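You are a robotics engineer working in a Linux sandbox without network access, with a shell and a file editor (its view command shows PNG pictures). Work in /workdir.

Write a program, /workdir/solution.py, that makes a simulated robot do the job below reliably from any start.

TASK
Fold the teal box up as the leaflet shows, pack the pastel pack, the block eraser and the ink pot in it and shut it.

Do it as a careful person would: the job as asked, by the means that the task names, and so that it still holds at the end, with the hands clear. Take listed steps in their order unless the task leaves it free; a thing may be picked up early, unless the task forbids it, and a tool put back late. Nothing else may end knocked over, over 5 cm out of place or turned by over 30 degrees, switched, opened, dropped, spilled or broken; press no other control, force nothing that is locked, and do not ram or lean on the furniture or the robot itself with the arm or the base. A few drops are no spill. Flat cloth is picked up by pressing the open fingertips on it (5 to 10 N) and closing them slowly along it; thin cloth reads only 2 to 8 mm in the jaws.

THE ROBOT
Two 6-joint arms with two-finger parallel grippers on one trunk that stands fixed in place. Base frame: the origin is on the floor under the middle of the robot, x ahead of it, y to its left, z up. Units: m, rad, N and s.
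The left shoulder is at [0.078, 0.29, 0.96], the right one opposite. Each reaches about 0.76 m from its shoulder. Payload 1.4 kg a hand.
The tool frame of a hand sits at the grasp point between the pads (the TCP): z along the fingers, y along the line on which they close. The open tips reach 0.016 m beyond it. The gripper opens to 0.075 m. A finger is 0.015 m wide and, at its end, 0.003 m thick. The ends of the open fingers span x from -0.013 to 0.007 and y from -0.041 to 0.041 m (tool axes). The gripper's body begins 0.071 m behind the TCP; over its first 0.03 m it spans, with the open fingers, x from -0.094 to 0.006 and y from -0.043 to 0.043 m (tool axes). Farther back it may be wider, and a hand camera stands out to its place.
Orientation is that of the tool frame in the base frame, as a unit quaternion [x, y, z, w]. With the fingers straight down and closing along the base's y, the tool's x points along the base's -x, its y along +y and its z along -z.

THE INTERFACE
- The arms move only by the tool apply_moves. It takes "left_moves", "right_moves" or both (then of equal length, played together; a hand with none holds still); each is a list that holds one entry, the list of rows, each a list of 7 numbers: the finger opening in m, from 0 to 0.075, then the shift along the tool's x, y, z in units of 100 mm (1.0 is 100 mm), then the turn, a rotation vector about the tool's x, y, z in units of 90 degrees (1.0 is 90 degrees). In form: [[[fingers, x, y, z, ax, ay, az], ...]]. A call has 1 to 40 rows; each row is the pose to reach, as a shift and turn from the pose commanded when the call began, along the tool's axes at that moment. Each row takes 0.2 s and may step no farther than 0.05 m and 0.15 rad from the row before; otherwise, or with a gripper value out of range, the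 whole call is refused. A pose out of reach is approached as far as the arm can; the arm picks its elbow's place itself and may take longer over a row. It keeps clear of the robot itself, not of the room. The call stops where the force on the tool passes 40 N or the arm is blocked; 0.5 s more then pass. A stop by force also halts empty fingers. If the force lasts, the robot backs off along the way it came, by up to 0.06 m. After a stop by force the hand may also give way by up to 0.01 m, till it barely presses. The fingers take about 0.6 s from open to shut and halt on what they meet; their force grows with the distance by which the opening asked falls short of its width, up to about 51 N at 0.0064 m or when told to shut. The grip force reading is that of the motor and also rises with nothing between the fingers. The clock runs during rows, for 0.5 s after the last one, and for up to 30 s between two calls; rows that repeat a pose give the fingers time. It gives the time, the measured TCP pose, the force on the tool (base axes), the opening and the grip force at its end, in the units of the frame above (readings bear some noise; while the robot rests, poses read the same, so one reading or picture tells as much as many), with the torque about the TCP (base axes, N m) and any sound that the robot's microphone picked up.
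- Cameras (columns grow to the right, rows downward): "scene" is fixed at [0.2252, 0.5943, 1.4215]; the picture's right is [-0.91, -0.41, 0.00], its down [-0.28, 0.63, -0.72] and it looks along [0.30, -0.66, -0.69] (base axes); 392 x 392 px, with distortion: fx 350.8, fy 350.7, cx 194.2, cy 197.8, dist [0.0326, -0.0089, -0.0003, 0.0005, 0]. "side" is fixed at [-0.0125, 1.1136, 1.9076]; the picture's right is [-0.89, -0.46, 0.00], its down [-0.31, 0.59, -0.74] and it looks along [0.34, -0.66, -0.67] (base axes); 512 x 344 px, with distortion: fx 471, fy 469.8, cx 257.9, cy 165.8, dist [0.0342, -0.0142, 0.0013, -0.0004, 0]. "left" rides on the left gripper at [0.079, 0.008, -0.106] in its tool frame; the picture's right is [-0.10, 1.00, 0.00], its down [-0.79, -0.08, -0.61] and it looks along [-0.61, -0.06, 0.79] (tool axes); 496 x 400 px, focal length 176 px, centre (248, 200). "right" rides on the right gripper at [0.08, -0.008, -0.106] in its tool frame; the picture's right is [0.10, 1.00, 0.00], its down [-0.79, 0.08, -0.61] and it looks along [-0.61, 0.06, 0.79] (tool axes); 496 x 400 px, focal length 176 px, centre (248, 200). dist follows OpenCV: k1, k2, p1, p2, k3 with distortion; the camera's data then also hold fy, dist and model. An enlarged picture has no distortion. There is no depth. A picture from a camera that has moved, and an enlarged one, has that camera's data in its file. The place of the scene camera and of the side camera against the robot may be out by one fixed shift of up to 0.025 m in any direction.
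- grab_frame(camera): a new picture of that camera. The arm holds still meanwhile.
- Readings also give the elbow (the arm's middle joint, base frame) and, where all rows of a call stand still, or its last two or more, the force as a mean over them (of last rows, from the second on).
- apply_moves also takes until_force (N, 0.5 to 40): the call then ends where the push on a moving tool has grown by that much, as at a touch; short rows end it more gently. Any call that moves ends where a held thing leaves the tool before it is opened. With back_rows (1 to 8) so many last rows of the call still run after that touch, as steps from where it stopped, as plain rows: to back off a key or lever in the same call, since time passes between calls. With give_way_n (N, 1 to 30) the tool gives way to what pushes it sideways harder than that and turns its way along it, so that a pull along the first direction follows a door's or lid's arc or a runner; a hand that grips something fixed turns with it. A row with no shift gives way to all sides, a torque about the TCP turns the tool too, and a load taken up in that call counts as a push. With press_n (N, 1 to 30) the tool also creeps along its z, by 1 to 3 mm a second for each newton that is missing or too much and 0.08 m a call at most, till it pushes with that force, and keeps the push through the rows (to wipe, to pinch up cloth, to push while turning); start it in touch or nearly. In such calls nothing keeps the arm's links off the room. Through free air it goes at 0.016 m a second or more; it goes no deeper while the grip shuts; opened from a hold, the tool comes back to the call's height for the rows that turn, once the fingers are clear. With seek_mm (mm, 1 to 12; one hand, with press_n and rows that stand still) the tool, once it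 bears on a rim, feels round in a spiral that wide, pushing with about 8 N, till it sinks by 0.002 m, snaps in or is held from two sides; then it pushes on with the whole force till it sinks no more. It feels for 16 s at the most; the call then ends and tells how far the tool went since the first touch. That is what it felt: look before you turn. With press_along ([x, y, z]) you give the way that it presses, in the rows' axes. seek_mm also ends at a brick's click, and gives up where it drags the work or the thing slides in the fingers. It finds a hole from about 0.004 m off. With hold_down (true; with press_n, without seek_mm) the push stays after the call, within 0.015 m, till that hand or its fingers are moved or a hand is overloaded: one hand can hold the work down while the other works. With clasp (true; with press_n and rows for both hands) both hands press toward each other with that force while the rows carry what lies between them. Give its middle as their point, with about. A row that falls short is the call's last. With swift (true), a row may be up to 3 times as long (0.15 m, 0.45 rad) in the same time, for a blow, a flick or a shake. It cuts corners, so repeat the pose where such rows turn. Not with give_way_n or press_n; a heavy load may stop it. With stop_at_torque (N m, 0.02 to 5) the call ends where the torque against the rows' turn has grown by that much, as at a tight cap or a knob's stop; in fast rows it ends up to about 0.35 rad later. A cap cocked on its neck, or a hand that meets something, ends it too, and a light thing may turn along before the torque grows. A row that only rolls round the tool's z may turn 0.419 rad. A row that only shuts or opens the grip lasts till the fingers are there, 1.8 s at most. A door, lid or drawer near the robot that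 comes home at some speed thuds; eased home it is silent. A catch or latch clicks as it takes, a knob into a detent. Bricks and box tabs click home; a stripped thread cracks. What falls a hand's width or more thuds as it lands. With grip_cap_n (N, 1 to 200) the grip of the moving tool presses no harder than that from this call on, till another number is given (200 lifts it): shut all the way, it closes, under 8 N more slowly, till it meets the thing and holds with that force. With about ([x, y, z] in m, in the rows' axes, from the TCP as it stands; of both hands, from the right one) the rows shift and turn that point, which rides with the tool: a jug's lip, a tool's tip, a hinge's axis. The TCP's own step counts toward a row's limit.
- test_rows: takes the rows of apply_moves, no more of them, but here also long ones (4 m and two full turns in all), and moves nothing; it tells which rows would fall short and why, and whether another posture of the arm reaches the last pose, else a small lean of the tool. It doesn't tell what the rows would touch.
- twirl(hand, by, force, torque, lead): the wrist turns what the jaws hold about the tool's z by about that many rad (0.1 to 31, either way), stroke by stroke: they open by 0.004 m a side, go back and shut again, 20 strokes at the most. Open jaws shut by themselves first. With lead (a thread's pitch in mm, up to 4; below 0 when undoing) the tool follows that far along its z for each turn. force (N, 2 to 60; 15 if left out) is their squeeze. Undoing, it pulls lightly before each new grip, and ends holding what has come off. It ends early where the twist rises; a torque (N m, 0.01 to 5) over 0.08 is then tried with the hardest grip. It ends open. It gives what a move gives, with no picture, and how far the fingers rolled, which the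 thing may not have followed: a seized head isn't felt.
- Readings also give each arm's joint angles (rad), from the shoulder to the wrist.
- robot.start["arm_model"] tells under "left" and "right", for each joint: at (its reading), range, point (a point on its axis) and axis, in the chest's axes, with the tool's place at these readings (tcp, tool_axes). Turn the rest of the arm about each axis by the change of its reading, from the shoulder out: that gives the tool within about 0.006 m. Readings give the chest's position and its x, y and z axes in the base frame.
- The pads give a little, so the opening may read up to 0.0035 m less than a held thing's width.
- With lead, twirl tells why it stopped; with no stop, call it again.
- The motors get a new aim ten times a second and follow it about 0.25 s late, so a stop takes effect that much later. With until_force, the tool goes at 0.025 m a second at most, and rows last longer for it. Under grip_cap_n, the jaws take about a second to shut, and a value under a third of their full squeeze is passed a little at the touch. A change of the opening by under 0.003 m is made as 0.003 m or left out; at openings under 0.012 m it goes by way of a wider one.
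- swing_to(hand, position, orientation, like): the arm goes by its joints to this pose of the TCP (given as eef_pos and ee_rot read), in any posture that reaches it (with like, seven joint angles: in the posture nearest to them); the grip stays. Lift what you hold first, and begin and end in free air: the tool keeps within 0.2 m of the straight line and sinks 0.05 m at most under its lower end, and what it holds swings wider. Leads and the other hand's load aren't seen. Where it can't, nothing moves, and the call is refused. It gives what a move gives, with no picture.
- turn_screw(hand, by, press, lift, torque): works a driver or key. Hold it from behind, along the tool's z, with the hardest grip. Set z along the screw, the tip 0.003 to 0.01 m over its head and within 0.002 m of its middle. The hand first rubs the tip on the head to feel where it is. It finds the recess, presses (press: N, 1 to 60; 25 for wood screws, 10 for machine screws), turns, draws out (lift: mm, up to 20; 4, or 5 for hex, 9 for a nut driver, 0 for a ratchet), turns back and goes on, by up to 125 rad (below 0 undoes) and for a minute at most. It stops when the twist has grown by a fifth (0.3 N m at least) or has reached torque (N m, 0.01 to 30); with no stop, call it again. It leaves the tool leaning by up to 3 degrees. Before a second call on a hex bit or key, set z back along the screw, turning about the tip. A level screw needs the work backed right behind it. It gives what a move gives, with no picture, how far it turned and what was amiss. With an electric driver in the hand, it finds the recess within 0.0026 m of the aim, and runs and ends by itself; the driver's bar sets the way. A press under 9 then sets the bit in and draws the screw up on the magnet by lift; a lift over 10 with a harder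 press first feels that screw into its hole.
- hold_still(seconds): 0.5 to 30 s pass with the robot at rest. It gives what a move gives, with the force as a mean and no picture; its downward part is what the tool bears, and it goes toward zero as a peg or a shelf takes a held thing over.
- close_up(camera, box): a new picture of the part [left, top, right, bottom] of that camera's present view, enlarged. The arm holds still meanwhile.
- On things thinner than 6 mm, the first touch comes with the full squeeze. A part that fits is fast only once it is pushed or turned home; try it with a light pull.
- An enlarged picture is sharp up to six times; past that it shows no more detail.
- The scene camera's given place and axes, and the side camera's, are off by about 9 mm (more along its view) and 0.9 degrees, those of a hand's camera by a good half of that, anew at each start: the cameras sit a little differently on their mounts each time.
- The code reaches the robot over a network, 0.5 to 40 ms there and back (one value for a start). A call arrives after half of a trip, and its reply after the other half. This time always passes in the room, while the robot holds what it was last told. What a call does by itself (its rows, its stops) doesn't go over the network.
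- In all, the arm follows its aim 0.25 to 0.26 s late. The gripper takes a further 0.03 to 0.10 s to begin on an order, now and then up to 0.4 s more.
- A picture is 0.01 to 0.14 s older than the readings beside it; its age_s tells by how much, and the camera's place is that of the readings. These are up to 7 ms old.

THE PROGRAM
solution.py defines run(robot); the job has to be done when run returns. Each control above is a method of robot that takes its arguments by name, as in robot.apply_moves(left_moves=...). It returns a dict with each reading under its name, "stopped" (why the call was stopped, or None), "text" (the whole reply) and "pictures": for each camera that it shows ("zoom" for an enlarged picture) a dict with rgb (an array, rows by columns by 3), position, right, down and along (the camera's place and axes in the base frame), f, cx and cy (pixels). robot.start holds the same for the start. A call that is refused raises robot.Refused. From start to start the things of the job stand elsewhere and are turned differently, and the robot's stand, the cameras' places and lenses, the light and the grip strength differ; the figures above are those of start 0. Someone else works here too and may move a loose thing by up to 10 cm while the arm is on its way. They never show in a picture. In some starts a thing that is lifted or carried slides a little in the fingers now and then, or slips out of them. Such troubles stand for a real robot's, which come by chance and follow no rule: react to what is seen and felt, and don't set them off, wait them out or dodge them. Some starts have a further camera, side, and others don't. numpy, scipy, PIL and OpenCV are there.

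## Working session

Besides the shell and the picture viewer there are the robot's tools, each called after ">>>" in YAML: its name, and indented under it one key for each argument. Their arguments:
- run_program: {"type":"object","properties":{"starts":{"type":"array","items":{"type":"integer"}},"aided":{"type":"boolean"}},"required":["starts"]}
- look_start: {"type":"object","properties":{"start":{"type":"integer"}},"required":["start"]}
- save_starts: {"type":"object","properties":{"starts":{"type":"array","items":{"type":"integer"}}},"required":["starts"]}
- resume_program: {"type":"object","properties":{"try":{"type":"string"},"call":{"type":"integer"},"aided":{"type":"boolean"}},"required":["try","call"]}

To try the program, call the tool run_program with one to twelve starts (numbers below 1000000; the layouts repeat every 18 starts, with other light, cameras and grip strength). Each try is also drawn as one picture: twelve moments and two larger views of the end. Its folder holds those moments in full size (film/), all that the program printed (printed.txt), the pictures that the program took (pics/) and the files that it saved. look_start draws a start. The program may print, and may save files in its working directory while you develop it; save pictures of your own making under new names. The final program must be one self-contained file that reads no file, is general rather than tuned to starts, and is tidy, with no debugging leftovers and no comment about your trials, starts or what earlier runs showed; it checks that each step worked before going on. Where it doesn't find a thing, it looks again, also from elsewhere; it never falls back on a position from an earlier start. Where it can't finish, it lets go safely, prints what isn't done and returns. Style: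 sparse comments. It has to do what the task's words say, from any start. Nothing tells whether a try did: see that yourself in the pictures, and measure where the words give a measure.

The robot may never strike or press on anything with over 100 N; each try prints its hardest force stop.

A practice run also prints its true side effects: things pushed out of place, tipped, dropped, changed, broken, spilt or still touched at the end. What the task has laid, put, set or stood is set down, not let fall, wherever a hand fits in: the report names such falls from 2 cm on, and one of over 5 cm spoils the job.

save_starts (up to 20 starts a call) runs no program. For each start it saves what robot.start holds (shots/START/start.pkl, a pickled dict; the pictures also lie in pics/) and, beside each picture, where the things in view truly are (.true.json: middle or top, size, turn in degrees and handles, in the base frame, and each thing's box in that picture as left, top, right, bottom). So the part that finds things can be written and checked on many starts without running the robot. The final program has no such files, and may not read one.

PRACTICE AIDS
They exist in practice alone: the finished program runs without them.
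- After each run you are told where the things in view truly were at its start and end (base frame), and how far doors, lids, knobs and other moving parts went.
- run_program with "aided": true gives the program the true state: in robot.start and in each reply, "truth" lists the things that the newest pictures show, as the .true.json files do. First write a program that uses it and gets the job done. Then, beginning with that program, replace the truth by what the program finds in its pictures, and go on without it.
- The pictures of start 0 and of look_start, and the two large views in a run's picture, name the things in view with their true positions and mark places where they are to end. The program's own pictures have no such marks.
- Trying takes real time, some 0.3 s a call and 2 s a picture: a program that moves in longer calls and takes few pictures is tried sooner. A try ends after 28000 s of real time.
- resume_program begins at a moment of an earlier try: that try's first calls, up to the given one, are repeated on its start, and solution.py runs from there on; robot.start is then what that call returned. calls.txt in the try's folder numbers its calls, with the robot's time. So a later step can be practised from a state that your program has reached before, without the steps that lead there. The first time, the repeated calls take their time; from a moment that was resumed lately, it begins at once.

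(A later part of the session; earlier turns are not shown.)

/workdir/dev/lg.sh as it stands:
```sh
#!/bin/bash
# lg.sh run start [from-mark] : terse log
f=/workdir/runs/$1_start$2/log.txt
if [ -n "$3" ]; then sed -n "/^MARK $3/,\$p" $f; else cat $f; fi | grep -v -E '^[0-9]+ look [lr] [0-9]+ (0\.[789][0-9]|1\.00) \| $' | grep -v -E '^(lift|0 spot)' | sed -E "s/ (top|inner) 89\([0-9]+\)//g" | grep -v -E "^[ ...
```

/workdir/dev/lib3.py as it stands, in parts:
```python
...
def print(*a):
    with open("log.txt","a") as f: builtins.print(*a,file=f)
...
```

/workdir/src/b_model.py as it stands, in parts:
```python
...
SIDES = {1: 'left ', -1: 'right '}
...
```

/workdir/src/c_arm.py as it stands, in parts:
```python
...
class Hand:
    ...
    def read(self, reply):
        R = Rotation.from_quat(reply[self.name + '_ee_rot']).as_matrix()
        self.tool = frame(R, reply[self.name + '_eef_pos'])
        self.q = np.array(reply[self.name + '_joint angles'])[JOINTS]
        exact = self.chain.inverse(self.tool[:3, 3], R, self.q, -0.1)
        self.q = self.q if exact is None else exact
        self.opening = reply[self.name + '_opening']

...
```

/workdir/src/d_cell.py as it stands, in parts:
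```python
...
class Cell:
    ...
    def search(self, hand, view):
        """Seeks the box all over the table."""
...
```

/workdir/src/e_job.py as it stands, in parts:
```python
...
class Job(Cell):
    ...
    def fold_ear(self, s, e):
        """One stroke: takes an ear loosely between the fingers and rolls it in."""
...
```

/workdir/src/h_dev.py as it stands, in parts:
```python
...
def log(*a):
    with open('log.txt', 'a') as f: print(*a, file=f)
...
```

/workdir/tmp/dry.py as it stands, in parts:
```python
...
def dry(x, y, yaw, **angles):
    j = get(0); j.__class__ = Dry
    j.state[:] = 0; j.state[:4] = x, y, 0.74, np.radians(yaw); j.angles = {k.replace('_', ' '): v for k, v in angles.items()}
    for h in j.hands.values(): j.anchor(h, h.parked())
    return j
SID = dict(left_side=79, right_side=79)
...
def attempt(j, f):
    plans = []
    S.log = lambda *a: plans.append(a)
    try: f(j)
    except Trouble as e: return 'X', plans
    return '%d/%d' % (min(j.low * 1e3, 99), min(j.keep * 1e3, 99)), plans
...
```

```bash
cd /workdir && W=150 dev/lg.sh 063 19 11 | head -60
```

```text
MARK 11 328 t703 {'RFE': 90, 'RS': 89, 'LFE': 90, 'RBE': 86, 'inner': 91, 'top': 88, 'front': 89, 'LS': 89, 'RW': 89, 'LBE': 87, 'back': 35, 'LW': 90,
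berth 365,100 0.0 gain 0.073
335 carried l@40,99,25 e-1,-1,-1 f0,0,1 g2 | box 0.364 0.102 1 t0
  drop 9
  drop 9
plan pastel pack 6 45 -266/40 90/40 0,-48
342 spot r pack 0.96 222,-270,-173 err -1,-7,-0
342 spot r eraser 0.85 78,-244,117 err 2,-3,7
342 spot r pot 0.82 320,-251,155 err 0,-8,10
plan pastel pack 3 0 -92/3 -92/3 184,-265
347 look r 0 0.00 | 
347 spot r pack 0.91 222,-271,-174 err -2,-7,-1
347 spot r eraser 0.92 76,-244,109 err 0,-4,-1
347 spot r pot 0.85 319,-252,-37 err -2,-8,-2
plan pastel pack 3 0 -92/3 -92/3 169,-250
352 took r@220,-271,13 e-2,0,-4 f0,0,-4 g0 | 
353 put r@178,-253,15 e9,-3,-2 f-1,1,-2 g0 | 
357 look r 0 0.00 | 
357 spot r pack 0.89 180,-257,10 err -4,-3,-0
357 spot r eraser 0.92 71,-242,109 err -5,-2,-1
357 spot r pot 0.79 314,-248,-38 err -7,-5,-3
  drop 16
  drop 16
plan pastel pack 6 45 -260/0 90/0 0,-48
363 spot r pack 0.92 179,-260,9 err -6,-6,-1
363 spot r eraser 0.77 71,-244,-70 err -5,-3,-0
363 spot r pot 0.91 314,-252,-125 err -7,-8,0
  drop 16
plan pastel pack 6 45 -261/0 90/0 0,-48
367 took r@178,-259,-3 e-1,1,-5 f0,0,-1 g45 | 
368 over r@3,-45,59 e3,3,-1 f0,0,0 g45 | 
369 look r 222 0.81 flap 62(65) | 
372 put r@-2,-46,4 e-2,2,-1 f0,0,-1 g45 | 
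376 look r 240 0.87 flap 62(65) | 
376 spot r pack 0.93 -1,-49,1 err 0,2,1
376 spot r eraser 0.00 
376 spot r pot 0.45 53,203,117 err -268,446,-28
MARK 12 376 t798 {'RFE': 90, 'RS': 89, 'LFE': 90, 'RBE': 86, 'inner': 91, 'top': 88, 'front': 89, 'LS': 89, 'RW': 89, 'LBE': 87, 'back': 35, 'LW': 90,
  drop 6
  drop 6
plan block eraser 6 28 20/12 15/12 16,24
379 look r 163 0.76 flap 62(65) | 
379 spot r pack 0.56 -16,-17,89 err -15,34,89
379 spot r eraser 0.92 76,-241,111 err 0,-1,1
379 spot r pot 0.10 -29,-39,-173 err -350,205,42
  drop 6
plan block eraser 6 28 21/12 15/12 16,24
382 took r@77,-239,1 e1,2,-1 f0,0,-1 g27 | 
383 over r@21,31,58 e5,7,-2 f-1,-1,-1 g27 | 
384 look r 104 0.81 flap 62(65) | 
389 put r@13,24,1 e-3,0,-4 f0,0,-1 g27 | 
393 spot r pack 0.93 0,-52,-1 err 1,-1,-1
393 spot r eraser 0.92 14,25,-74 err 1,1,-0
393 spot r pot 0.77 321,-248,-123 err -1,-3,2
MARK 13 393 t833 {'RFE': 90, 'RS': 89, 'LFE': 90, 'RBE': 86, 'inner': 91, 'top': 88, 'front': 89, 'LS': 89, 'RW': 89, 'LBE': 87, 'back': 35, 'LW': 90,
plan ink pot 3 32 14/36 14/36 70,-247
398 look r 0 0.00 | 
398 spot r pack 0.00 
398 spot r eraser 0.00 
398 spot r pot 0.86 323,-251,150 err 1,-7,5
```

```bash
cd /workdir && W=170 dev/lg.sh 063 34 13 | sed -n 17,60p; echo; W=170 dev/lg.sh 063 19 13 | sed -n 6,40p; tail -5 runs/063_start19/printed.txt
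```

```text
394 spot r eraser 0.87 25,32,-79 err 3,2,-4
394 spot r pot 0.48 -29,22,145 err 7,3,-36
394 !! pack the things: no hand reaches  | 
398 look l 200 0.75 RBE 90(86) back 38(41) | 
berth 353,130 0.0 gain 0.022
402 look l 135 0.77 flap 61(64) | 
405 carried l@-15,127,28 e0,-2,-1 f0,1,1 g2 | box 0.360 0.124 0 t0
407 look l 140 0.81 flap 60(64) | 
407 !! pack the things: no hand reaches  | 
berth 355,190 0.0 gain 0.105
415 look l 146 0.82 LBE 89(85) LW 92(90) | 
419 carried l@8,163,26 e0,-1,-1 f0,1,1 g2 | box 0.364 0.184 -1 t0
421 look l 139 0.82 LBE 89(85) LW 92(90) | 
421 !! pack the things: no hand reaches  | 
425 look l 206 0.79 RBE 83(86) LBE 82(85) LW 94(90) | 
426 !! pack the things: no hand reaches  | 
428 look l 204 0.79 RBE 89(86) LBE 81(85) LW 95(90) back 44(41) | 
429 !! pack the things: no hand reaches  | 
431 look l 205 0.79 RBE 89(86) LW 97(90) lid 2(-0) | 
432 !! pack the things: no hand reaches  | 
434 look l 207 0.78 RBE 89(86) LW 98(90) back 44(41) | 
435 !! pack the things: no hand reaches  | 
437 look l 211 0.82 RBE 89(86) LBE 88(85) LW 96(90) lid 4(-0) | 
438 !! pack the things: no hand reaches  | 
440 look l 202 0.75 RBE 89(86) LBE 88(85) LW 97(90) lid 4(-0) | 
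441 !! pack the things: no hand reaches  | 
443 look l 210 0.81 RBE 89(86) LBE 89(85) LW 98(90) back 44(41) lid 3(-0) | 
MARK end 445 t1018 {'RS': 90, 'RFE': 90, 'RBE': 86, 'LS': 89, 'LBE': 85, 'LFE': 90, 'LW': 90, 'RW': 92, 'front': 89, 'back': 41, 'top': 87, 'inner': 92, 'flap': 64}

398 spot r pot 0.86 323,-251,150 err 1,-7,5
plan ink pot 3 32 13/36 13/36 70,-247
403 took r@329,-251,20 e6,1,4 f-1,0,0 g0 | 
403 put r@329,-251,20 e6,1,4 f-1,0,0 g0 | 
407 look r 0 0.00 | 
407 spot r pack 0.00 
407 spot r eraser 0.00 
407 spot r pot 0.87 347,-246,-34 err 5,-9,-1
plan ink pot 3 32 13/42 13/42 70,-247
410 look r 0 0.00 | 
410 spot r pack 0.00 
410 spot r eraser 0.00 
410 spot r pot 0.77 341,-249,143 err -1,-12,-4
plan ink pot 3 32 13/42 13/42 70,-247
413 took r@339,-248,7 e-2,1,-9 f-1,0,1 g0 | 
413 put r@339,-248,7 e-2,1,-9 f-1,0,1 g0 | 
417 look r 0 0.00 | 
417 spot r pack 0.00 
417 spot r eraser 0.00 
417 spot r pot 0.86 364,-238,-120 err 2,-8,-1
417 !! pack the things: no hand reaches  | 
421 look l 229 0.83 back 31(35) lid 6(-1) | 
berth 373,130 0.0 gain 0.026
425 look l 178 0.84 lid 2(-1) flap 62(65) | 
428 carried l@12,132,26 e0,0,-2 f0,0,1 g2 | box 0.374 0.133 2 t0
430 look l 139 0.76 flap 62(65) | 
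430 !! pack the things: no hand reaches  | 
434 look l 236 0.58 RBE 95(86) LBE 97(87) LW 80(90) RW 98(89) back 6(35) lid 3(-1) flap 47(65) | 
437 look r 187 0.70 LBE 90(87) RW 93(89) flap 63(65) | 
berth 355,160 0.0 gain 0.032
442 look l 159 0.76 LBE 90(87) RW 92(89) | 
445 carried l@-16,132,25 e1,-1,-2 f0,0,1 g2 | box 0.356 0.163 2 t0
447 !! pack the things: no hand reaches  | 
berth 365,100 0.0 gain 0.042
458 carried l@8,44,27 e-2,1,-1 f0,0,0 g2 | box 0.364 0.107 1 t0
Setback while trying to pack the things: no hand reaches.
Setback while trying to pack the things: no hand reaches.
Setback while trying to pack the things: no hand reaches.
Setback while trying to pack the things: no hand reaches.
Stopped: could not pack the things. Not done: pack the things, shut the lid.
```

```bash
cd /workdir && W=210 dev/lg.sh 063 27 14 | head -60; echo ======; W=210 dev/lg.sh 063 18 14 | head -30
```

```text
MARK 14 406 t877 {'RS': 89, 'RBE': 84, 'RFE': 90, 'RW': 92, 'LFE': 90, 'back': 40, 'LS': 89, 'front': 89, 'LBE': 87, 'top': 86, 'inner': 93, 'LW': 88, 'flap': 63}
416 lid l@60,2,143 e-3,2,-1 f0,-1,-1 g0 r@-71,-27,33 e0,1,0 f0,0,0 g0 | box 0.375 0.092 -1 t0 back 90 lid 6 flap 66
417 lid l@43,-2,143 e3,1,5 f1,-3,-3 g0 r@-71,-26,33 e0,2,0 f0,-1,1 g0 | lid 13
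419 lid l@20,-11,136 e0,-4,9 f4,-6,-10 g0 r@-71,-26,34 e0,2,1 f0,0,0 g0 | box 0.375 0.089 -1 t0 lid 25
420 69 l@-5,-10,85 e10,-1,4 f-2,1,0 g0 r@-71,-26,34 e0,2,1 f0,0,0 g0 | lid 55
421 69 l@-11,-9,75 e4,0,1 f-1,0,-1 g0 r@-71,-25,34 e0,3,1 f0,-1,0 g0 | lid 63
422 69 l@-9,-8,80 e6,0,2 f-1,0,-2 g0 r@-71,-25,34 e0,3,1 f0,-1,1 g0 | lid 61
426 over r@-29,-51,94 e-2,-1,-2 f1,0,0 g60 | box 0.389 0.090 6 t0 lid 67
432 caged r@-32,-54,79 e-5,-4,-5 f1,0,0 g60 l@76,-40,30 e5,0,2 f-3,0,0 g0 | box 0.390 0.092 7 t0 RBE 90 LBE 90 lid 75
433 touch r@-36,-53,79 e-9,-3,-6 f2,0,-1 g38 l@73,-39,29 e1,1,1 f-2,0,-1 g0 | box 0.385 0.093 7 t0
434 tucked r@-27,-55,81 e2,-6,-3 f3,0,0 g24 l@65,-38,29 e-7,2,1 f-4,-1,-1 g0 | box 0.378 0.093 7 t0 back 89 flap 91
435 in r@-27,-55,77 e5,-5,3 f5,2,-4 g24 l@65,-38,29 e-6,2,1 f-4,-1,-1 g0 | 
436 upright r@-21,-51,76 e11,-1,6 f0,1,-5 g24 l@70,-37,28 e-2,3,0 f0,-1,0 g0 | back 85 lid 78 flap 88
437 press r@-18,-46,74 e16,4,24 f2,5,-12 g27 l@70,-37,28 e-1,3,0 f0,-1,0 g0 | 
438 press r@-19,-46,73 e15,4,23 f2,5,-15 g27 l@70,-37,28 e-1,3,0 f0,-1,0 g0 | 
439 press r@-20,-47,72 e14,3,22 f3,5,-18 g27 l@70,-37,28 e-1,3,0 f0,-1,0 g0 | 
442 held r@-20,-46,72 e14,4,22 f3,5,-18 g27 | RW 90
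446 look l 176 0.67 LW 90(88) | box 0.373 0.089 4 t0 RBE 86 back 50 LBE 87 lid 45 flap 69
451 look l 189 0.85 RW 93(90) | 
459 lid l@79,-10,132 e-8,-1,-5 f0,-1,0 g0 r@-69,-26,35 e2,2,2 f0,0,0 g0 | back 56 lid 51
460 lid l@49,-9,132 e-6,0,-3 f1,-2,-1 g0 r@-69,-26,35 e2,2,2 f0,0,0 g0 | back 66 lid 53
461 lid l@23,-8,123 e-3,1,-3 f1,-1,-1 g0 r@-69,-26,35 e2,2,2 f0,0,0 g0 | back 73 lid 58
462 69 l@3,-13,92 e18,-5,10 f-3,2,-1 g0 r@-69,-26,36 e2,2,3 f0,0,0 g0 | back 83 lid 66
463 69 l@-9,-12,70 e6,-3,5 f0,0,-2 g0 r@-70,-28,34 e1,0,1 f0,0,0 g0 | back 90 lid 76 flap 64
464 69 l@-13,-9,74 e2,0,0 f-1,0,-1 g0 r@-70,-28,34 e1,0,1 f0,0,-1 g0 | 
468 over r@-28,-50,97 e-1,0,0 f0,-1,0 g60 | lid 73
474 caged r@-30,-53,79 e-3,-3,-5 f-1,-2,3 g60 l@71,-39,27 e0,1,-1 f0,0,2 g0 | box 0.371 0.088 4 t0 RBE 90 LBE 90
475 touch r@-29,-52,83 e-2,-2,-2 f0,-1,1 g38 l@70,-39,27 e-2,1,-1 f0,0,1 g0 | lid 70
476 tucked r@-36,-52,78 e-7,-2,-6 f6,1,-2 g25 l@73,-38,27 e2,2,-1 f-3,0,2 g0 | box 0.373 0.089 4 t0 back 89 lid 76 flap 76
477 tucked r@-35,-52,78 e-7,-2,-5 f6,1,-2 g25 l@73,-38,27 e2,2,-1 f-4,0,2 g0 | 
478 tucked r@-35,-53,79 e-6,-3,-5 f7,1,-2 g25 l@73,-38,28 e1,2,0 f-5,0,2 g0 | 
480 in r@-33,-52,78 e-1,-2,4 f11,3,-7 g25 l@74,-36,27 e2,4,-1 f-6,-1,1 g0 | box 0.376 0.091 5 t0 RFE 91 back 90 lid 74 flap 80
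481 upright r@-35,-50,67 e-3,0,-3 f-1,-2,0 g23 l@75,-37,28 e4,3,0 f0,-1,0 g0 | box 0.375 0.089 5 t0 RFE 90 lid 80 flap 62
482 press r@-35,-51,57 e-1,-1,8 f1,1,-5 g25 l@75,-37,28 e4,3,0 f0,-1,0 g0 | lid 85 flap 39
483 press r@-35,-51,56 e-2,-1,6 f1,1,-7 g25 l@75,-37,29 e4,3,1 f0,-1,0 g0 | flap 33
484 press r@-36,-51,54 e-2,-1,4 f1,1,-10 g26 l@75,-37,29 e4,3,1 f0,-1,0 g0 | lid 86 flap 28
487 held r@-36,-51,52 e-2,-1,2 f1,0,-9 g26 | flap 14
491 look l 115 0.56 flap 93(38) | RBE 86 back 51 LBE 87 lid 51 flap 38
496 look l 101 0.41 LW 90(88) lid 44(51) flap 93(38) | 
498 look r 189 0.65 back 54(51) lid 48(51) flap 93(38) | 
502 lid l@48,-9,127 e-10,0,-7 f0,-1,0 g0 r@-70,-26,34 e1,2,1 f0,0,1 g0 | back 63 lid 59
503 lid l@23,-8,120 e-6,1,-7 f0,0,1 g0 r@-70,-26,34 e1,2,1 f0,-1,1 g0 | back 70 lid 62
504 69 l@18,-17,103 e33,-8,22 f-4,1,-2 g0 r@-72,-25,34 e-1,3,1 f0,-1,0 g0 | box 0.371 0.090 6 t0 back 74 lid 64 LW 87
505 69 l@28,-24,85 e44,-15,36 f-3,0,-6 g0 r@-72,-25,34 e-1,3,1 f0,-1,0 g0 | RBE 97 RW 89 back 76
506 69 l@37,-29,76 e52,-20,46 f-3,-1,-9 g0 r@-72,-25,35 e-1,3,2 f0,0,0 g0 | RBE 98
511 over r@-35,-49,93 e-8,1,-4 f5,-3,2 g60 | box 0.363 0.082 11 t0 RBE 88 back 73 flap 104
517 caged r@-14,-60,84 e13,-10,-1 f-3,0,3 g60 l@76,-40,31 e4,0,3 f-2,-2,-3 g0 | box 0.346 0.078 9 t0 RBE 85 back 42 lid 73 flap 101
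518 touch r@-25,-60,81 e3,-10,-3 f0,0,1 g38 l@69,-38,27 e-3,2,-1 f-1,-2,-3 g0 | box 0.339 0.081 6 t0 flap 98
519 tucked r@-20,-58,84 e9,-8,0 f0,-1,3 g24 l@57,-37,26 e-14,3,-2 f-3,-2,-3 g0 | box 0.330 0.082 4 t0 flap 96
520 in r@-20,-60,75 e12,-10,1 f-1,-1,2 g24 l@53,-37,25 e-19,3,-3 f-2,-2,-3 g0 | box 0.325 0.083 2 t0
521 upright r@-33,-62,62 e-1,-12,-8 f0,0,1 g24 l@62,-35,24 e-10,5,-4 f1,-1,0 g0 | box 0.329 0.082 5 t0 back 37 lid 77 flap 98
522 press r@-34,-59,47 e-1,-9,-2 f1,1,-1 g27 l@64,-36,25 e-7,4,-3 f1,-1,0 g0 | box 0.331 0.082 6 t0 RBE 84 back 35 lid 78 flap 120
525 held r@-33,-58,46 e0,-8,-3 f1,0,0 g27 | RBE 85 back 42 lid 51 flap 67
529 look l 190 0.61 LW 90(86) | 
berth 360,100 0.0 gain 0.065
531 look l 97 0.49 back 38(19) lid 53(74) flap 67(107) | back 19 lid 74 flap 107
531 !! shut the lid: the box is not seen where it should be  | 
535 look l 270 0.74 RBE 88(85) RW 102(89) back 43(30) lid 40(50) flap 64(67) | back 30 lid 50 flap 67
berth 368,100 0.0 gain 0.077
540 look l 147 0.70 RW 97(89) back 40(30) lid 39(49) flap 74(65) | flap 65
======
MARK 14 457 t954 {'RFE': 90, 'RS': 89, 'LFE': 90, 'LS': 89, 'inner': 93, 'top': 86, 'front': 89, 'RBE': 86, 'LBE': 86, 'LW': 88, 'back': 38, 'RW': 90, 'flap': 64}
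466 look r 208 0.73 LW 91(88) | 
470 lid l@58,2,142 e-5,2,-2 f0,-1,-2 g0 r@-72,-25,34 e-1,3,1 f0,0,0 g0 | box 0.348 0.107 2 t1 back 91 lid 13
471 lid l@38,-1,136 e-3,2,-2 f0,-2,-2 g0 r@-72,-25,34 e-1,3,1 f0,0,0 g0 | box 0.348 0.107 2 t0 lid 24
472 lid l@16,-6,125 e-4,1,-2 f2,-3,-3 g0 r@-71,-25,34 e0,3,1 f0,0,0 g0 | lid 37
473 69 l@-9,-9,82 e6,0,1 f-2,2,1 g0 r@-72,-25,35 e-1,3,2 f1,0,0 g0 | lid 66
474 69 l@-9,-10,81 e6,-1,2 f-1,1,0 g0 r@-72,-24,35 e-1,4,2 f0,0,0 g0 | 
478 over r@-29,-51,95 e-2,-1,-1 f0,0,0 g60 | lid 68
482 caged r@-29,-53,80 e-2,-3,-4 f0,-1,1 g60 l@72,-40,27 e0,0,-1 f0,0,1 g0 | RBE 90 LBE 90 lid 70
483 touch r@-30,-50,83 e-3,0,-1 f0,0,0 g38 l@71,-40,27 e0,0,-1 f0,0,1 g0 | box 0.344 0.106 0 t0 back 89 flap 69
484 tucked r@-35,-52,77 e-6,-2,-7 f4,0,0 g23 l@71,-40,27 e0,0,-1 f-3,1,1 g0 | box 0.347 0.105 2 t0 back 86 lid 78 flap 97
485 tucked r@-33,-52,77 e-5,-2,-7 f4,0,0 g23 l@70,-40,27 e-1,0,-1 f-4,0,1 g0 | flap 101
486 tucked r@-32,-53,78 e-4,-3,-6 f5,0,0 g23 l@70,-40,27 e-2,0,-1 f-5,0,1 g0 | flap 105
488 in r@-31,-56,68 e0,-6,-6 f5,0,0 g23 l@68,-39,27 e-4,1,-1 f-6,0,1 g0 | box 0.346 0.102 4 t0 back 89 lid 80 flap 115
489 upright r@-33,-55,64 e-1,-5,-5 f-1,0,-1 g23 l@72,-40,27 e0,0,-1 f0,0,0 g0 | lid 82 flap 94
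490 press r@-33,-55,49 e0,-5,0 f0,1,-2 g26 l@72,-40,27 e0,0,-1 f0,0,0 g0 | lid 91 flap 88
493 held r@-34,-55,49 e0,-5,-1 f0,1,-2 g26 | 
497 look l 161 0.73 LW 91(88) flap 63(88) | back 87
MARK 15 497 t1031 {'RFE': 90, 'RS': 89, 'LFE': 90, 'LS': 89, 'inner': 93, 'top': 86, 'front': 89, 'RBE': 89, 'LBE': 89, 'LW': 88, 'back': 87, 'lid': 91, 'RW': 90, 'flap': 88}
MARK end 500 t1043 {'RFE': 90, 'RS': 89, 'LFE': 90, 'LS': 89, 'inner': 93, 'top': 86, 'front': 89, 'RBE': 89, 'LBE': 89, 'LW': 88, 'back': 87, 'lid': 91, 'RW': 90, 'flap': 88}
```

```bash
cd /workdir && cat > tmp/shutstat.py <<'E'
import sys,re,glob
for d in sorted(sum((glob.glob('runs/%s_start*'%r) for r in sys.argv[1:]),[])):
    try: L=open(d+'/log.txt').read().split('MARK 14')[1].split('\n')
    except Exception: continue
    st=dict(back=0,lid=0,flap=64); out=[]
    for l in L:
        if '|' not in l: continue
        for k in st:
            m=re.search(r'\b%s (-?\d+)\b'%k,l.split('|')[1])
            if m: st[k]=int(m[1])
        w=l.split()
        if w[1] in ('69','over','caged','tucked','in','upright','press','held'):
            z=re.search(r'@(-?\d+),(-?\d+),(-?\d+)',l)
            out.append('%s z%s %d/%d/%d'%(w[1][:3],z[3],st['back'],st['lid'],st['flap']))
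        if w[1]=='held': break
    print(d[5:].replace('_start','.'),'; '.join(out))
E
python3 tmp/shutstat.py 058 059 063
```

```text
059.10 69 z82 91/67/64; 69 z81 91/67/64; 69 z80 91/67/64; ove z97 91/72/64; cag z80 91/72/64; tuc z77 88/77/100; tuc z77 88/77/105; tuc z78 88/76/110; in z68 90/80/112; upr z65 90/80/95; pre z50 90/90/90; hel z50 90/90/90
059.11 69 z83 91/66/66; 69 z82 91/66/66; 69 z81 91/66/66; ove z96 91/72/66; cag z80 91/72/66; tuc z81 88/75/96; tuc z82 88/74/101; in z73 89/77/105; upr z68 89/81/94; pre z52 89/91/89; hel z51 89/91/89
059.13 69 z86 91/66/64; 69 z82 91/68/64; 69 z79 91/70/64; ove z95 91/79/64; cag z80 88/73/61; tuc z80 87/76/95; in z70 87/82/98; upr z70 87/82/92; pre z50 87/92/87; hel z50 87/92/87
059.3 69 z84 91/66/64; 69 z80 91/66/64; 69 z79 91/68/64; ove z96 91/71/64; cag z79 91/71/64; tuc z78 88/77/100; tuc z78 88/77/103; tuc z79 88/77/109; in z69 90/79/111; upr z66 89/80/95; pre z50 89/91/88; hel z50 89/91/88
059.5 69 z85 91/65/64; 69 z77 91/71/64; ove z96 91/75/62; cag z78 91/72/62; tuc z77 87/77/97; tuc z77 87/77/106; tuc z77 87/77/111; in z67 89/80/113; upr z66 89/80/95; pre z50 89/91/89; hel z50 89/91/89
059.6 69 z83 91/66/66; 69 z80 91/67/66; ove z95 91/67/66; cag z81 91/70/66; tuc z80 87/76/94; tuc z81 87/76/104; in z72 89/78/109; upr z69 87/82/93; pre z51 87/92/87; hel z51 87/92/87
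059.8 69 z82 91/66/70; 69 z76 91/71/70; 69 z83 91/67/70; ove z98 91/69/67; cag z80 91/69/67; tuc z79 86/78/100; tuc z80 86/78/104; in z68 86/82/106; upr z65 86/84/92; pre z50 86/92/87; hel z50 86/92/87
059.9 69 z72 33/-2/63; 69 z87 33/-2/63; 69 z81 33/-2/63; ove z96 33/-2/63; cag z78 33/-2/63; tuc z86 33/-2/63; in z73 33/-2/63; upr z61 33/-2/63; pre z49 33/-2/63; hel z49 33/-2/63
063.18 69 z82 91/66/64; 69 z81 91/66/64; ove z95 91/68/64; cag z80 91/70/64; tuc z77 86/78/97; tuc z77 86/78/101; tuc z78 86/78/105; in z68 89/80/115; upr z64 89/82/94; pre z49 89/91/88; hel z49 89/91/88
063.20 69 z83 91/65/69; 69 z77 91/70/69; 69 z81 91/68/69; ove z96 91/68/69; cag z82 91/69/69; tuc z80 87/76/95; tuc z80 87/76/97; in z69 87/80/102; upr z67 87/83/92; pre z50 87/93/87; hel z50 87/93/87
063.25 69 z83 91/64/70; 69 z76 91/70/70; 69 z81 91/68/70; ove z96 91/68/70; cag z82 91/69/70; tuc z79 86/77/94; tuc z79 86/77/98; tuc z79 86/76/103; in z70 88/79/106; upr z66 87/83/93; pre z50 87/92/87; hel z50 87/92/87
063.26 69 z83 91/64/64; 69 z80 91/66/64; ove z96 91/69/64; cag z82 91/69/64; tuc z81 87/76/86; tuc z79 87/76/99; in z68 89/79/106; upr z66 88/82/93; pre z51 88/92/88; hel z51 88/92/88
063.27 69 z85 90/55/66; 69 z75 90/63/66; 69 z80 90/61/66; ove z94 90/67/66; cag z79 90/75/66; tuc z81 89/75/91; in z77 89/75/91; upr z76 85/78/88; pre z74 85/78/88; pre z73 85/78/88; pre z72 85/78/88; hel z72 85/78/88
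063.32 69 z82 91/65/66; 69 z78 91/68/66; ove z97 91/68/66; cag z81 91/71/66; tuc z81 86/77/93; tuc z81 86/77/98; in z69 88/80/100; upr z68 88/82/93; pre z51 88/92/87; hel z51 88/92/87
063.35 69 z83 90/62/70; 69 z77 90/68/70; 69 z79 90/68/70; ove z96 90/68/70; cag z81 90/68/70; tuc z77 88/75/96; in z68 88/80/96; upr z68 86/82/91; pre z49 87/92/87; hel z49 87/92/87
```

```bash
cd /workdir && grep -h -B3 -A1 'cut short' runs/063_start{35,26}/log.txt | cut -c1-260; echo; grep -c '!!' runs/063_start*/log.txt; grep -h '!!' runs/063_start{18,20,25,26,32,35}/log.txt | cut -c1-150; grep -h 'MARK end' runs/063_start*/log.txt | cut -c1-24
```

```text
274 look r 82 0.83 top 89(84) inner 89(95) | 
275 edge r@159,-124,-3 e-3,4,-3 f0,15,1 g41 | 
   >> 280 stopped in row 3 (right hand): the arm was blocked; the commanded pose is now the measured one
280 !! fold in the right wing: a move was cut short  | RW 32
288 look l 298 0.78 RBE 82(87) top 89(84) inner 89(95) RW 41(32) | 
--
291 look r 108 0.79 top 89(85) inner 89(94) | 
292 edge r@157,-122,1 e-5,5,1 f1,15,0 g40 | 
   >> 303 stopped in row 3 (right hand): the arm was blocked; the commanded pose is now the measured one
303 !! fold in the right wing: a move was cut short  | RW 38
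311 look l 268 0.75 RBE 81(87) LBE 80(84) top 89(85) inner 89(94) RW 46(38) | 

runs/063_start18/log.txt:0
runs/063_start19/log.txt:8
runs/063_start20/log.txt:0
runs/063_start22/log.txt:0
runs/063_start25/log.txt:0
runs/063_start26/log.txt:1
runs/063_start27/log.txt:8
runs/063_start30/log.txt:9
runs/063_start32/log.txt:0
runs/063_start33/log.txt:3
runs/063_start34/log.txt:9
runs/063_start35/log.txt:1
303 !! fold in the right wing: a move was cut short  | RW 38
280 !! fold in the right wing: a move was cut short  | RW 32
MARK end 500 t1043 {'RFE
MARK end 526 t1226 {'RFE
MARK end 483 t996 {'RFE'
MARK end 321 t687 {'LFE'
MARK end 459 t941 {'LFE'
MARK end 487 t1038 {'RBE
MARK end 630 t1488 {'RS'
MARK end 201 t443 {'LS':
MARK end 463 t997 {'inne
MARK end 548 t1234 {'LFE
MARK end 445 t1018 {'RS'
MARK end 445 t970 {'LS':
```

```bash
cd /workdir && W=170 dev/lg.sh 063 30 01 | head -50; cat tmp/dry.py
```

```text
MARK 01 72 t144 {'LBE': -1, 'LS': 80, 'RS': 80, 'LFE': -1}
berth 410,110 201.0 gain 0.097
76 look l 150 0.97 LS 83(80) | 
79 carried l@64,-148,27 e1,1,-2 f0,0,2 g2 | box 0.417 0.111 -159 t0 RS 82
81 look l 170 0.82 RS 85(81) | 
swing 405,90/210 405,50/225 388,50/240 371,60/255 356,70/270 345,60/285 335,50/300 324,60/315 320,80/330 320,100/345 320,110
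84 look l 151 0.89 RS 85(81) | 
90 carried l@13,-114,33 e1,1,3 f0,0,-2 g2 | box 0.331 0.115 0 t2 LS 97 RS 80 LFE 0 front 2 top 1
92 look l 170 0.87 | box 0.331 0.113 0 t0 LS 80
MARK 02 92 t183 {'LS': 80, 'RS': 80, 'top': 1}
95 look l 198 0.92 RS 83(79) | inner 1
96 hold l@-13,47,-1 e-3,2,-4 f0,0,-18 g0 | 
plan right back ear 0,150 (80, 1, 0)
   >> 106 stopped in row 29 (right hand): the held thing left the tool; the commanded pose is now the measured one
107 rolled r@33,-89,21 e-2,2,-3 f0,-1,1 g5 | RBE 146
111 look r 283 0.70 | RBE 84 RS 73
MARK 03 111 t220 {'LS': 80, 'RBE': 84, 'RS': 73, 'top': 1, 'inner': 1}
plan right front ear 0,55 (80, 1, 0)
113 look r 153 0.77 LS 83(80) | 
115 rolled r@-81,-79,28 e0,-3,-1 f0,1,0 g4 | RS 81 RFE 51
119 look r 202 0.91 LS 84(80) | RS 80 RFE 25
119 !! fold in the right front ear: no hand reaches  | 
132 hold l@-14,48,0 e-4,3,-3 f0,0,-20 g0 | 
132 !! fold in the right front ear: no hand reaches  | 
140 look l 190 0.84 RS 82(80) RBE 81(84) | 
141 hold l@-16,47,-1 e-6,2,-4 f0,1,-18 g0 | 
141 !! fold in the right front ear: no hand reaches  | 
145 look l 321 0.87 | box 0.331 0.115 0 t0 front 1
150 hold l@-15,47,0 e-5,2,-3 f0,0,-19 g0 | 
150 !! fold in the right front ear: no hand reaches  | 
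159 hold l@-13,48,0 e-3,3,-3 f0,0,-18 g0 | 
159 !! fold in the right front ear: no hand reaches  | 
168 hold l@-13,46,-1 e-3,1,-4 f0,0,-18 g0 | 
168 !! fold in the right front ear: no hand reaches  | 
176 look l 197 0.87 RS 82(80) RBE 81(84) | 
177 hold l@-13,48,0 e-3,3,-3 f0,0,-18 g0 | 
177 !! fold in the right front ear: no hand reaches  | 
186 hold l@-13,47,0 e-3,2,-3 f0,0,-18 g0 | 
186 !! fold in the right front ear: no hand reaches  | 
194 look l 193 0.85 RS 82(80) RBE 81(84) | 
195 hold l@-15,47,0 e-5,2,-3 f0,0,-19 g0 | 
195 !! fold in the right front ear: no hand reaches  | 
199 look l 323 0.88 RBE 80(84) | box 0.330 0.117 0 t0
MARK end 201 t443 {'LS': 80, 'RBE': 84, 'RS': 80, 'RFE': 25, 'top': 1, 'inner': 1}
"""Dry run: perfect tracking, no physics."""
from map2 import *
S.say = lambda *a: None
class Dry(Job):
    low = 1; jm = 9
    def call(self, control, **a):
        if control == 'apply_moves':
            for h in self.hands.values():
                if h.name + '_moves' in a: h.q, h.tool, h.opening = h.aim, h.sent, h.gap
        if control == 'swing_to':
            h = self.hands[1 if a['hand'] == 'left' else -1]; h.q = np.array(a['like'])[JOINTS]
        return dict(text='', stopped=None)
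    def look(self, hand): self.unsure = {}
    def survey(self): raise Trouble('survey')
    def peek(self, hand): pass
_expand = Hand.expand
def expand(self, stop, count):
    first = self.aim
    c = _expand(self, stop, count)
    for t in np.linspace(0, 1, min(count, 4) + 1)[1:]:
        q = first + t * (self.aim - first)
        self.cell.low = min(self.cell.low, self.apart(q))
    for k in c:
        p, R, _ = self.chain.forward(k[:6]); x, _, z = (p + HULL @ R.T).T
        self.cell.keep = min(getattr(self.cell, 'keep', 1), np.maximum(x - 0.162, z - 0.858).min())
    return c
Hand.expand = expand
def dry(x, y, yaw, **angles):
    j = get(0); j.__class__ = Dry
    j.state[:] = 0; j.state[:4] = x, y, 0.74, np.radians(yaw); j.angles = {k.replace('_', ' '): v for k, v in angles.items()}
    for h in j.hands.values(): j.anchor(h, h.parked())
    return j
SID = dict(left_side=79, right_side=79)
EAR = dict(SID, left_front_ear=85, right_front_ear=85, left_back_ear=85, right_back_ear=85)
FRO = dict({k: 89 for k in EAR}, front=89, top=89, inner=89)
WIN = dict(FRO, left_wing=83, right_wing=83)
BAC = dict(WIN, back=38, lid=3)
FLA = dict(BAC, flap=79)
def attempt(j, f):
    plans = []
    S.log = lambda *a: plans.append(a)
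    try: f(j)
    except Trouble as e: return 'X', plans
    return '%d/%d' % (min(j.low * 1e3, 99), min(j.keep * 1e3, 99)), plans
def front(j):
    j.raise_front(); j.clicks = 0; j.roll_front()
STEPS = dict(
    ears=(SID, lambda j: [j.fold_ear(s, e) for s in (-1, 1) for e in (1, -1)], lambda P: ','.join(p[2].split(',')[1] for p in P if p[0] == 'plan')),
    rock=(EAR, lambda j: j.rock(), lambda P: ' '.join(str(p[1:]) for p in P)),
    front=(dict(EAR, front=28), front, lambda P: ' '.join(p[1] for p in P)),
    wings=(FRO, lambda j: [j.fold_up(s, 'wing') for s in (1, 1, -1, -1)], lambda P: ','.join(p[2][6:] for p in P[::2])),
    back=(WIN, lambda j: j.raise_back(), lambda P: ' '.join(ints(p[1]) for p in P)),
    flap=(BAC, lambda j: j.fold_flap(), lambda P: ' '.join(ints(np.r_[p[1:4], p[4] * 100]) for p in P)),
    shut=(FLA, lambda j: (j.lower_lid(), j.tuck_flap()), lambda P: ''))
if __name__ == '__main__':
    for name in sys.argv[2:]:
        ang, f, show = STEPS[name]; print('==', name)
        xs = eval(sys.argv[1])
        for x in xs:
            row = []
            for y in 0.06, 0.11, 0.16:
                r, P = attempt(dry(x, y, 0, **ang), f); row.append('%-24s' % (r + ' ' + show(P)))
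            print(x, *row, flush=True)
```

```bash
cd /workdir && grep -h -A6 'plan rock' runs/063_start{18,20,22}/log.txt | grep -E 'plan|rocked' | cut -c1-150 | head -24; echo; for d in runs/059_start* runs/063_start{19,25,26,27,32,33,34,35}; do grep -h -A6 'plan rock' $d/log.txt | grep -E 'plan rock|rocked' | cut -c1-110 | tr '\n' ' '; echo; done
```

```text
plan rock (1, 8) 62.0 0.06
156 rocked l@-9,98,49 e-13,-8,-10 f2,1,0 g2 | box 0.351 0.103 -6 t32 LS 79 top 1 front 31
plan rock (1, 8) 62.0 0.06
178 rocked l@-5,98,54 e-10,-8,-5 f5,0,-3 g2 | box 0.365 0.109 -5 t38 LS 78 front 38
plan rock (1, 8) 62.0 0.06
190 rocked l@-4,100,53 e-9,-6,-5 f5,0,-3 g2 | box 0.371 0.109 -8 t42 LS 78 front 42
plan rock (1, 8) 62.0 0.06
211 rocked l@-1,99,55 e-6,-7,-3 f3,0,-2 g2 | box 0.383 0.107 0 t53 front 52
plan front 0
plan rock (1, 8) 62.0 0.06
176 rocked l@-8,99,49 e-13,-7,-9 f4,1,-1 g2 | box 0.375 0.097 -9 t33 LS 79 inner 1 top 1 front 32
plan rock (1, 8) 62.0 0.06
196 rocked l@-5,100,52 e-9,-5,-7 f4,0,-2 g2 | box 0.385 0.099 -6 t40 LS 80 front 39
plan rock (1, 8) 62.0 0.06
208 rocked l@-1,103,55 e-5,-3,-3 f2,0,-1 g2 | box 0.410 0.096 -6 t57 front 56
plan front 0
plan rock (-1, 8) 62.0 0
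173 rocked r@-79,-103,54 e-21,1,-5 f9,3,-6 g2 | box 0.359 0.112 2 t54
plan rock (-1, 8) 62.0 0
187 rocked r@-80,-104,54 e-22,1,-5 f11,4,-9 g2 | box 0.357 0.111 3 t55
plan rock (-1, 0) 62.0 0
198 rocked r@-60,-103,64 e-2,1,5 f5,2,-4 g2 | box 0.376 0.114 4 t46 front 10 RS 84
plan rock (-1, 8) 62.0 0
223 rocked r@-79,-104,49 e-21,1,-9 f8,2,-4 g2 | box 0.354 0.112 2 t57

plan rock (1, 8) 62.0 0.06 166 rocked l@-1,98,55 e-5,-7,-3 f5,0,-3 g2 | box 0.402 0.107 -1 t49 front 48 
plan rock (1, 8) 62.0 0.03 169 rocked l@-34,100,55 e-7,-6,-4 f5,0,-4 g2 | box 0.362 0.115 -3 t44 front 44 LS 77 
plan rock (1, 8) 62.0 0.06 158 rocked l@-5,100,52 e-9,-6,-6 f2,1,-1 g2 | box 0.397 0.105 -3 t44 LS 78 front 44 top 1 inner 1 

plan rock (-1, 0) 62.0 0.03 186 rocked r@-30,-97,61 e-3,9,3 f1,-1,0 g2 | box 0.371 0.127 -4 t60 front 60 top 1 RS 73 
plan rock (1, 8) 62.0 0.06 169 rocked l@-7,99,49 e-11,-6,-10 f2,1,1 g2 | box 0.376 0.100 -6 t32 front 31 LS 82 top 1 inner 1 plan rock (1, 8) 62.0 0.06 181 rocked l@-5,101,52 e-9,-4,-6 f7,-1,-5 g2 | box 0.393 0.098 -8 t45 front 45 LS 80 
plan rock (1, 8) 62.0 0.06 164 rocked l@-2,97,55 e-7,-9,-4 f1,2,0 g2 | box 0.400 0.092 2 t57 front 57 top 1 inner 1 LS 71 
plan rock (-1, 8) 62.0 0 212 rocked r@-82,-98,56 e-25,7,-3 f12,4,-9 g2 | box 0.356 0.122 5 t56 RS 79 plan rock (1, 8) 62.0 0 223 rocked l@-59,103,57 e-2,-3,-1 f1,0,0 g2 | box 0.403 0.115 2 t60 front 60 LS 73 
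plan rock (1, 8) 62.0 0.03 176 rocked l@-36,101,52 e-9,-4,-7 f4,0,-3 g2 | box 0.373 0.115 -3 t36 LS 81 front 36 plan rock (1, 8) 62.0 0.03 198 rocked l@-29,101,59 e-2,-3,0 f4,0,-4 g2 | box 0.391 0.112 1 t55 front 55 
plan rock (1, 8) 62.0 0.06 165 rocked l@-9,101,48 e-13,-4,-11 f4,0,-2 g2 | box 0.377 0.100 -7 t36 LS 81 front 35 top 1 inner 1 plan rock (1, 8) 62.0 0.06 178 rocked l@-5,101,52 e-9,-5,-7 f4,0,-3 g2 | box 0.398 0.098 -8 t48 LS 79 front 48 
plan rock (1, 8) 62.0 0.06 184 rocked l@-1,98,57 e-5,-8,-2 f7,-1,-6 g2 | box 0.390 0.105 3 t58 front 58 LS 72 top 1 inner 1 
plan rock (1, 8) 62.0 0.06 154 rocked l@-1,101,56 e-5,-5,-3 f3,0,-2 g2 | box 0.389 0.092 -5 t41 front 37 top 3 inner 1 LS 79 back -2 plan rock (-1, 8) 62.0 0.03 180 rocked r@-32,-98,60 e-5,8,1 f3,0,-1 g2 | box 0.388 0.105 0 t60 front 60 
plan rock (-1, 8) 62.0 0.03 164 rocked r@-31,-97,61 e-4,9,2 f2,0,-1 g2 | box 0.379 0.127 2 t60 front 60 
plan rock (1, 8) 62.0 0.06 166 rocked l@-3,98,54 e-8,-8,-5 f3,1,-1 g2 | box 0.380 0.102 0 t46 inner 1 top 1 front 46 
plan rock (1, 8) 62.0 0.06 189 rocked l@1,96,58 e-4,-9,-1 f1,2,1 g2 | box 0.388 0.102 -1 t57 LS 76 front 57 
plan rock (-1, 8) 62.0 0.03 169 rocked r@-30,-96,60 e-3,9,2 f1,-1,0 g2 | box 0.379 0.114 1 t61 RS 80 front 60 top 1 inner 1 
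plan rock (1, 8) 62.0 0.06 176 rocked l@-8,95,49 e-12,-11,-10 f0,2,3 g2 | box 0.369 0.141 -9 t32 inner 1 top 1 LS 79 front 32 plan rock (-1, 8) 62.0 0.03 199 rocked r@-33,-99,61 e-7,7,2 f3,0,-1 g2 | box 0.374 0.160 -2 t60 front 60 
plan rock (-1, 8) 62.0 0.03 243 rocked r@-33,-95,62 e-6,12,4 f3,0,-2 g2 | box 0.338 0.096 1 t50 front 50 top 1 inner 1 RS 75 
plan rock (-1, 8) 62.0 0.06 159 rocked r@-1,-99,58 e-5,6,-1 f2,0,0 g2 | box 0.387 0.111 0 t60 front 59 top 1 inner 1 
plan rock (-1, 8) 62.0 0.03 163 rocked r@-34,-101,56 e-7,5,-3 f2,0,0 g2 | box 0.376 0.113 -2 t59 front 58 top 1 inner 1 RS 75 
```

```bash
cd /workdir && cp -r src tmp/src_bak_064 && cat tmp/sub.py && cat > tmp/dry4.py <<'E'
from dry import *
for x in eval(sys.argv[1]):
  for y in 0.06, 0.11, 0.16:
    row=[]
    for s in (-1,1):
      for e in (1,-1):
        out=[]
        for now in (0,25,45,60,72):
            name=(SIDES[s]+('front ear' if e<0 else 'back ear')).replace(' ','_')
            r,P=attempt(dry(x,y,0,**dict(SID,**{name:now})),lambda j:j.fold_ear(s,e))
            out.append('X' if r=='X' else [p[2].split(',')[1] for p in P if p[0]=='plan'][0])
        row.append(','.join(out))
    print(x,y,*['%-22s'%r for r in row],flush=True)
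E
cd tmp && time python3 dry4.py "(0.31,0.33,0.35)"
```

```text
def sub(path, *pairs):
    s = open(path).read()
    for a, b in zip(pairs[::2], pairs[1::2]):
        assert s.count(a) == 1, (s.count(a), a)
        s = s.replace(a, b)
    open(path, 'w').write(s)
0.31 0.06 150,150,150,150,150    55,100,150,150,150     125,125,150,150,150    75,100,150,150,150    
0.31 0.11 150,150,150,150,150    55,100,150,150,150     125,125,150,150,150    100,100,150,150,150   
0.31 0.16 150,150,150,150,150    55,100,150,150,150     100,150,150,150,150    100,100,150,150,150   
0.33 0.06 150,150,150,150,150    55,150,150,150,150     125,125,150,150,150    75,150,150,150,150    
0.33 0.11 150,150,150,150,150    55,150,150,150,150     125,125,150,150,150    100,150,150,150,150   
0.33 0.16 150,150,150,150,150    55,150,150,150,150     100,150,150,150,150    100,100,150,150,150   
0.35 0.06 150,150,150,150,150    150,150,150,150,150    125,125,150,150,150    75,150,150,150,150    
0.35 0.11 150,150,150,150,150    150,150,150,150,150    125,125,150,150,150    100,150,150,150,150   
0.35 0.16 150,150,150,150,150    150,150,150,150,150    100,150,150,150,150    100,150,150,150,150   
real	1m17.556s
user	1m16.611s
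sys	0m0.388s
```

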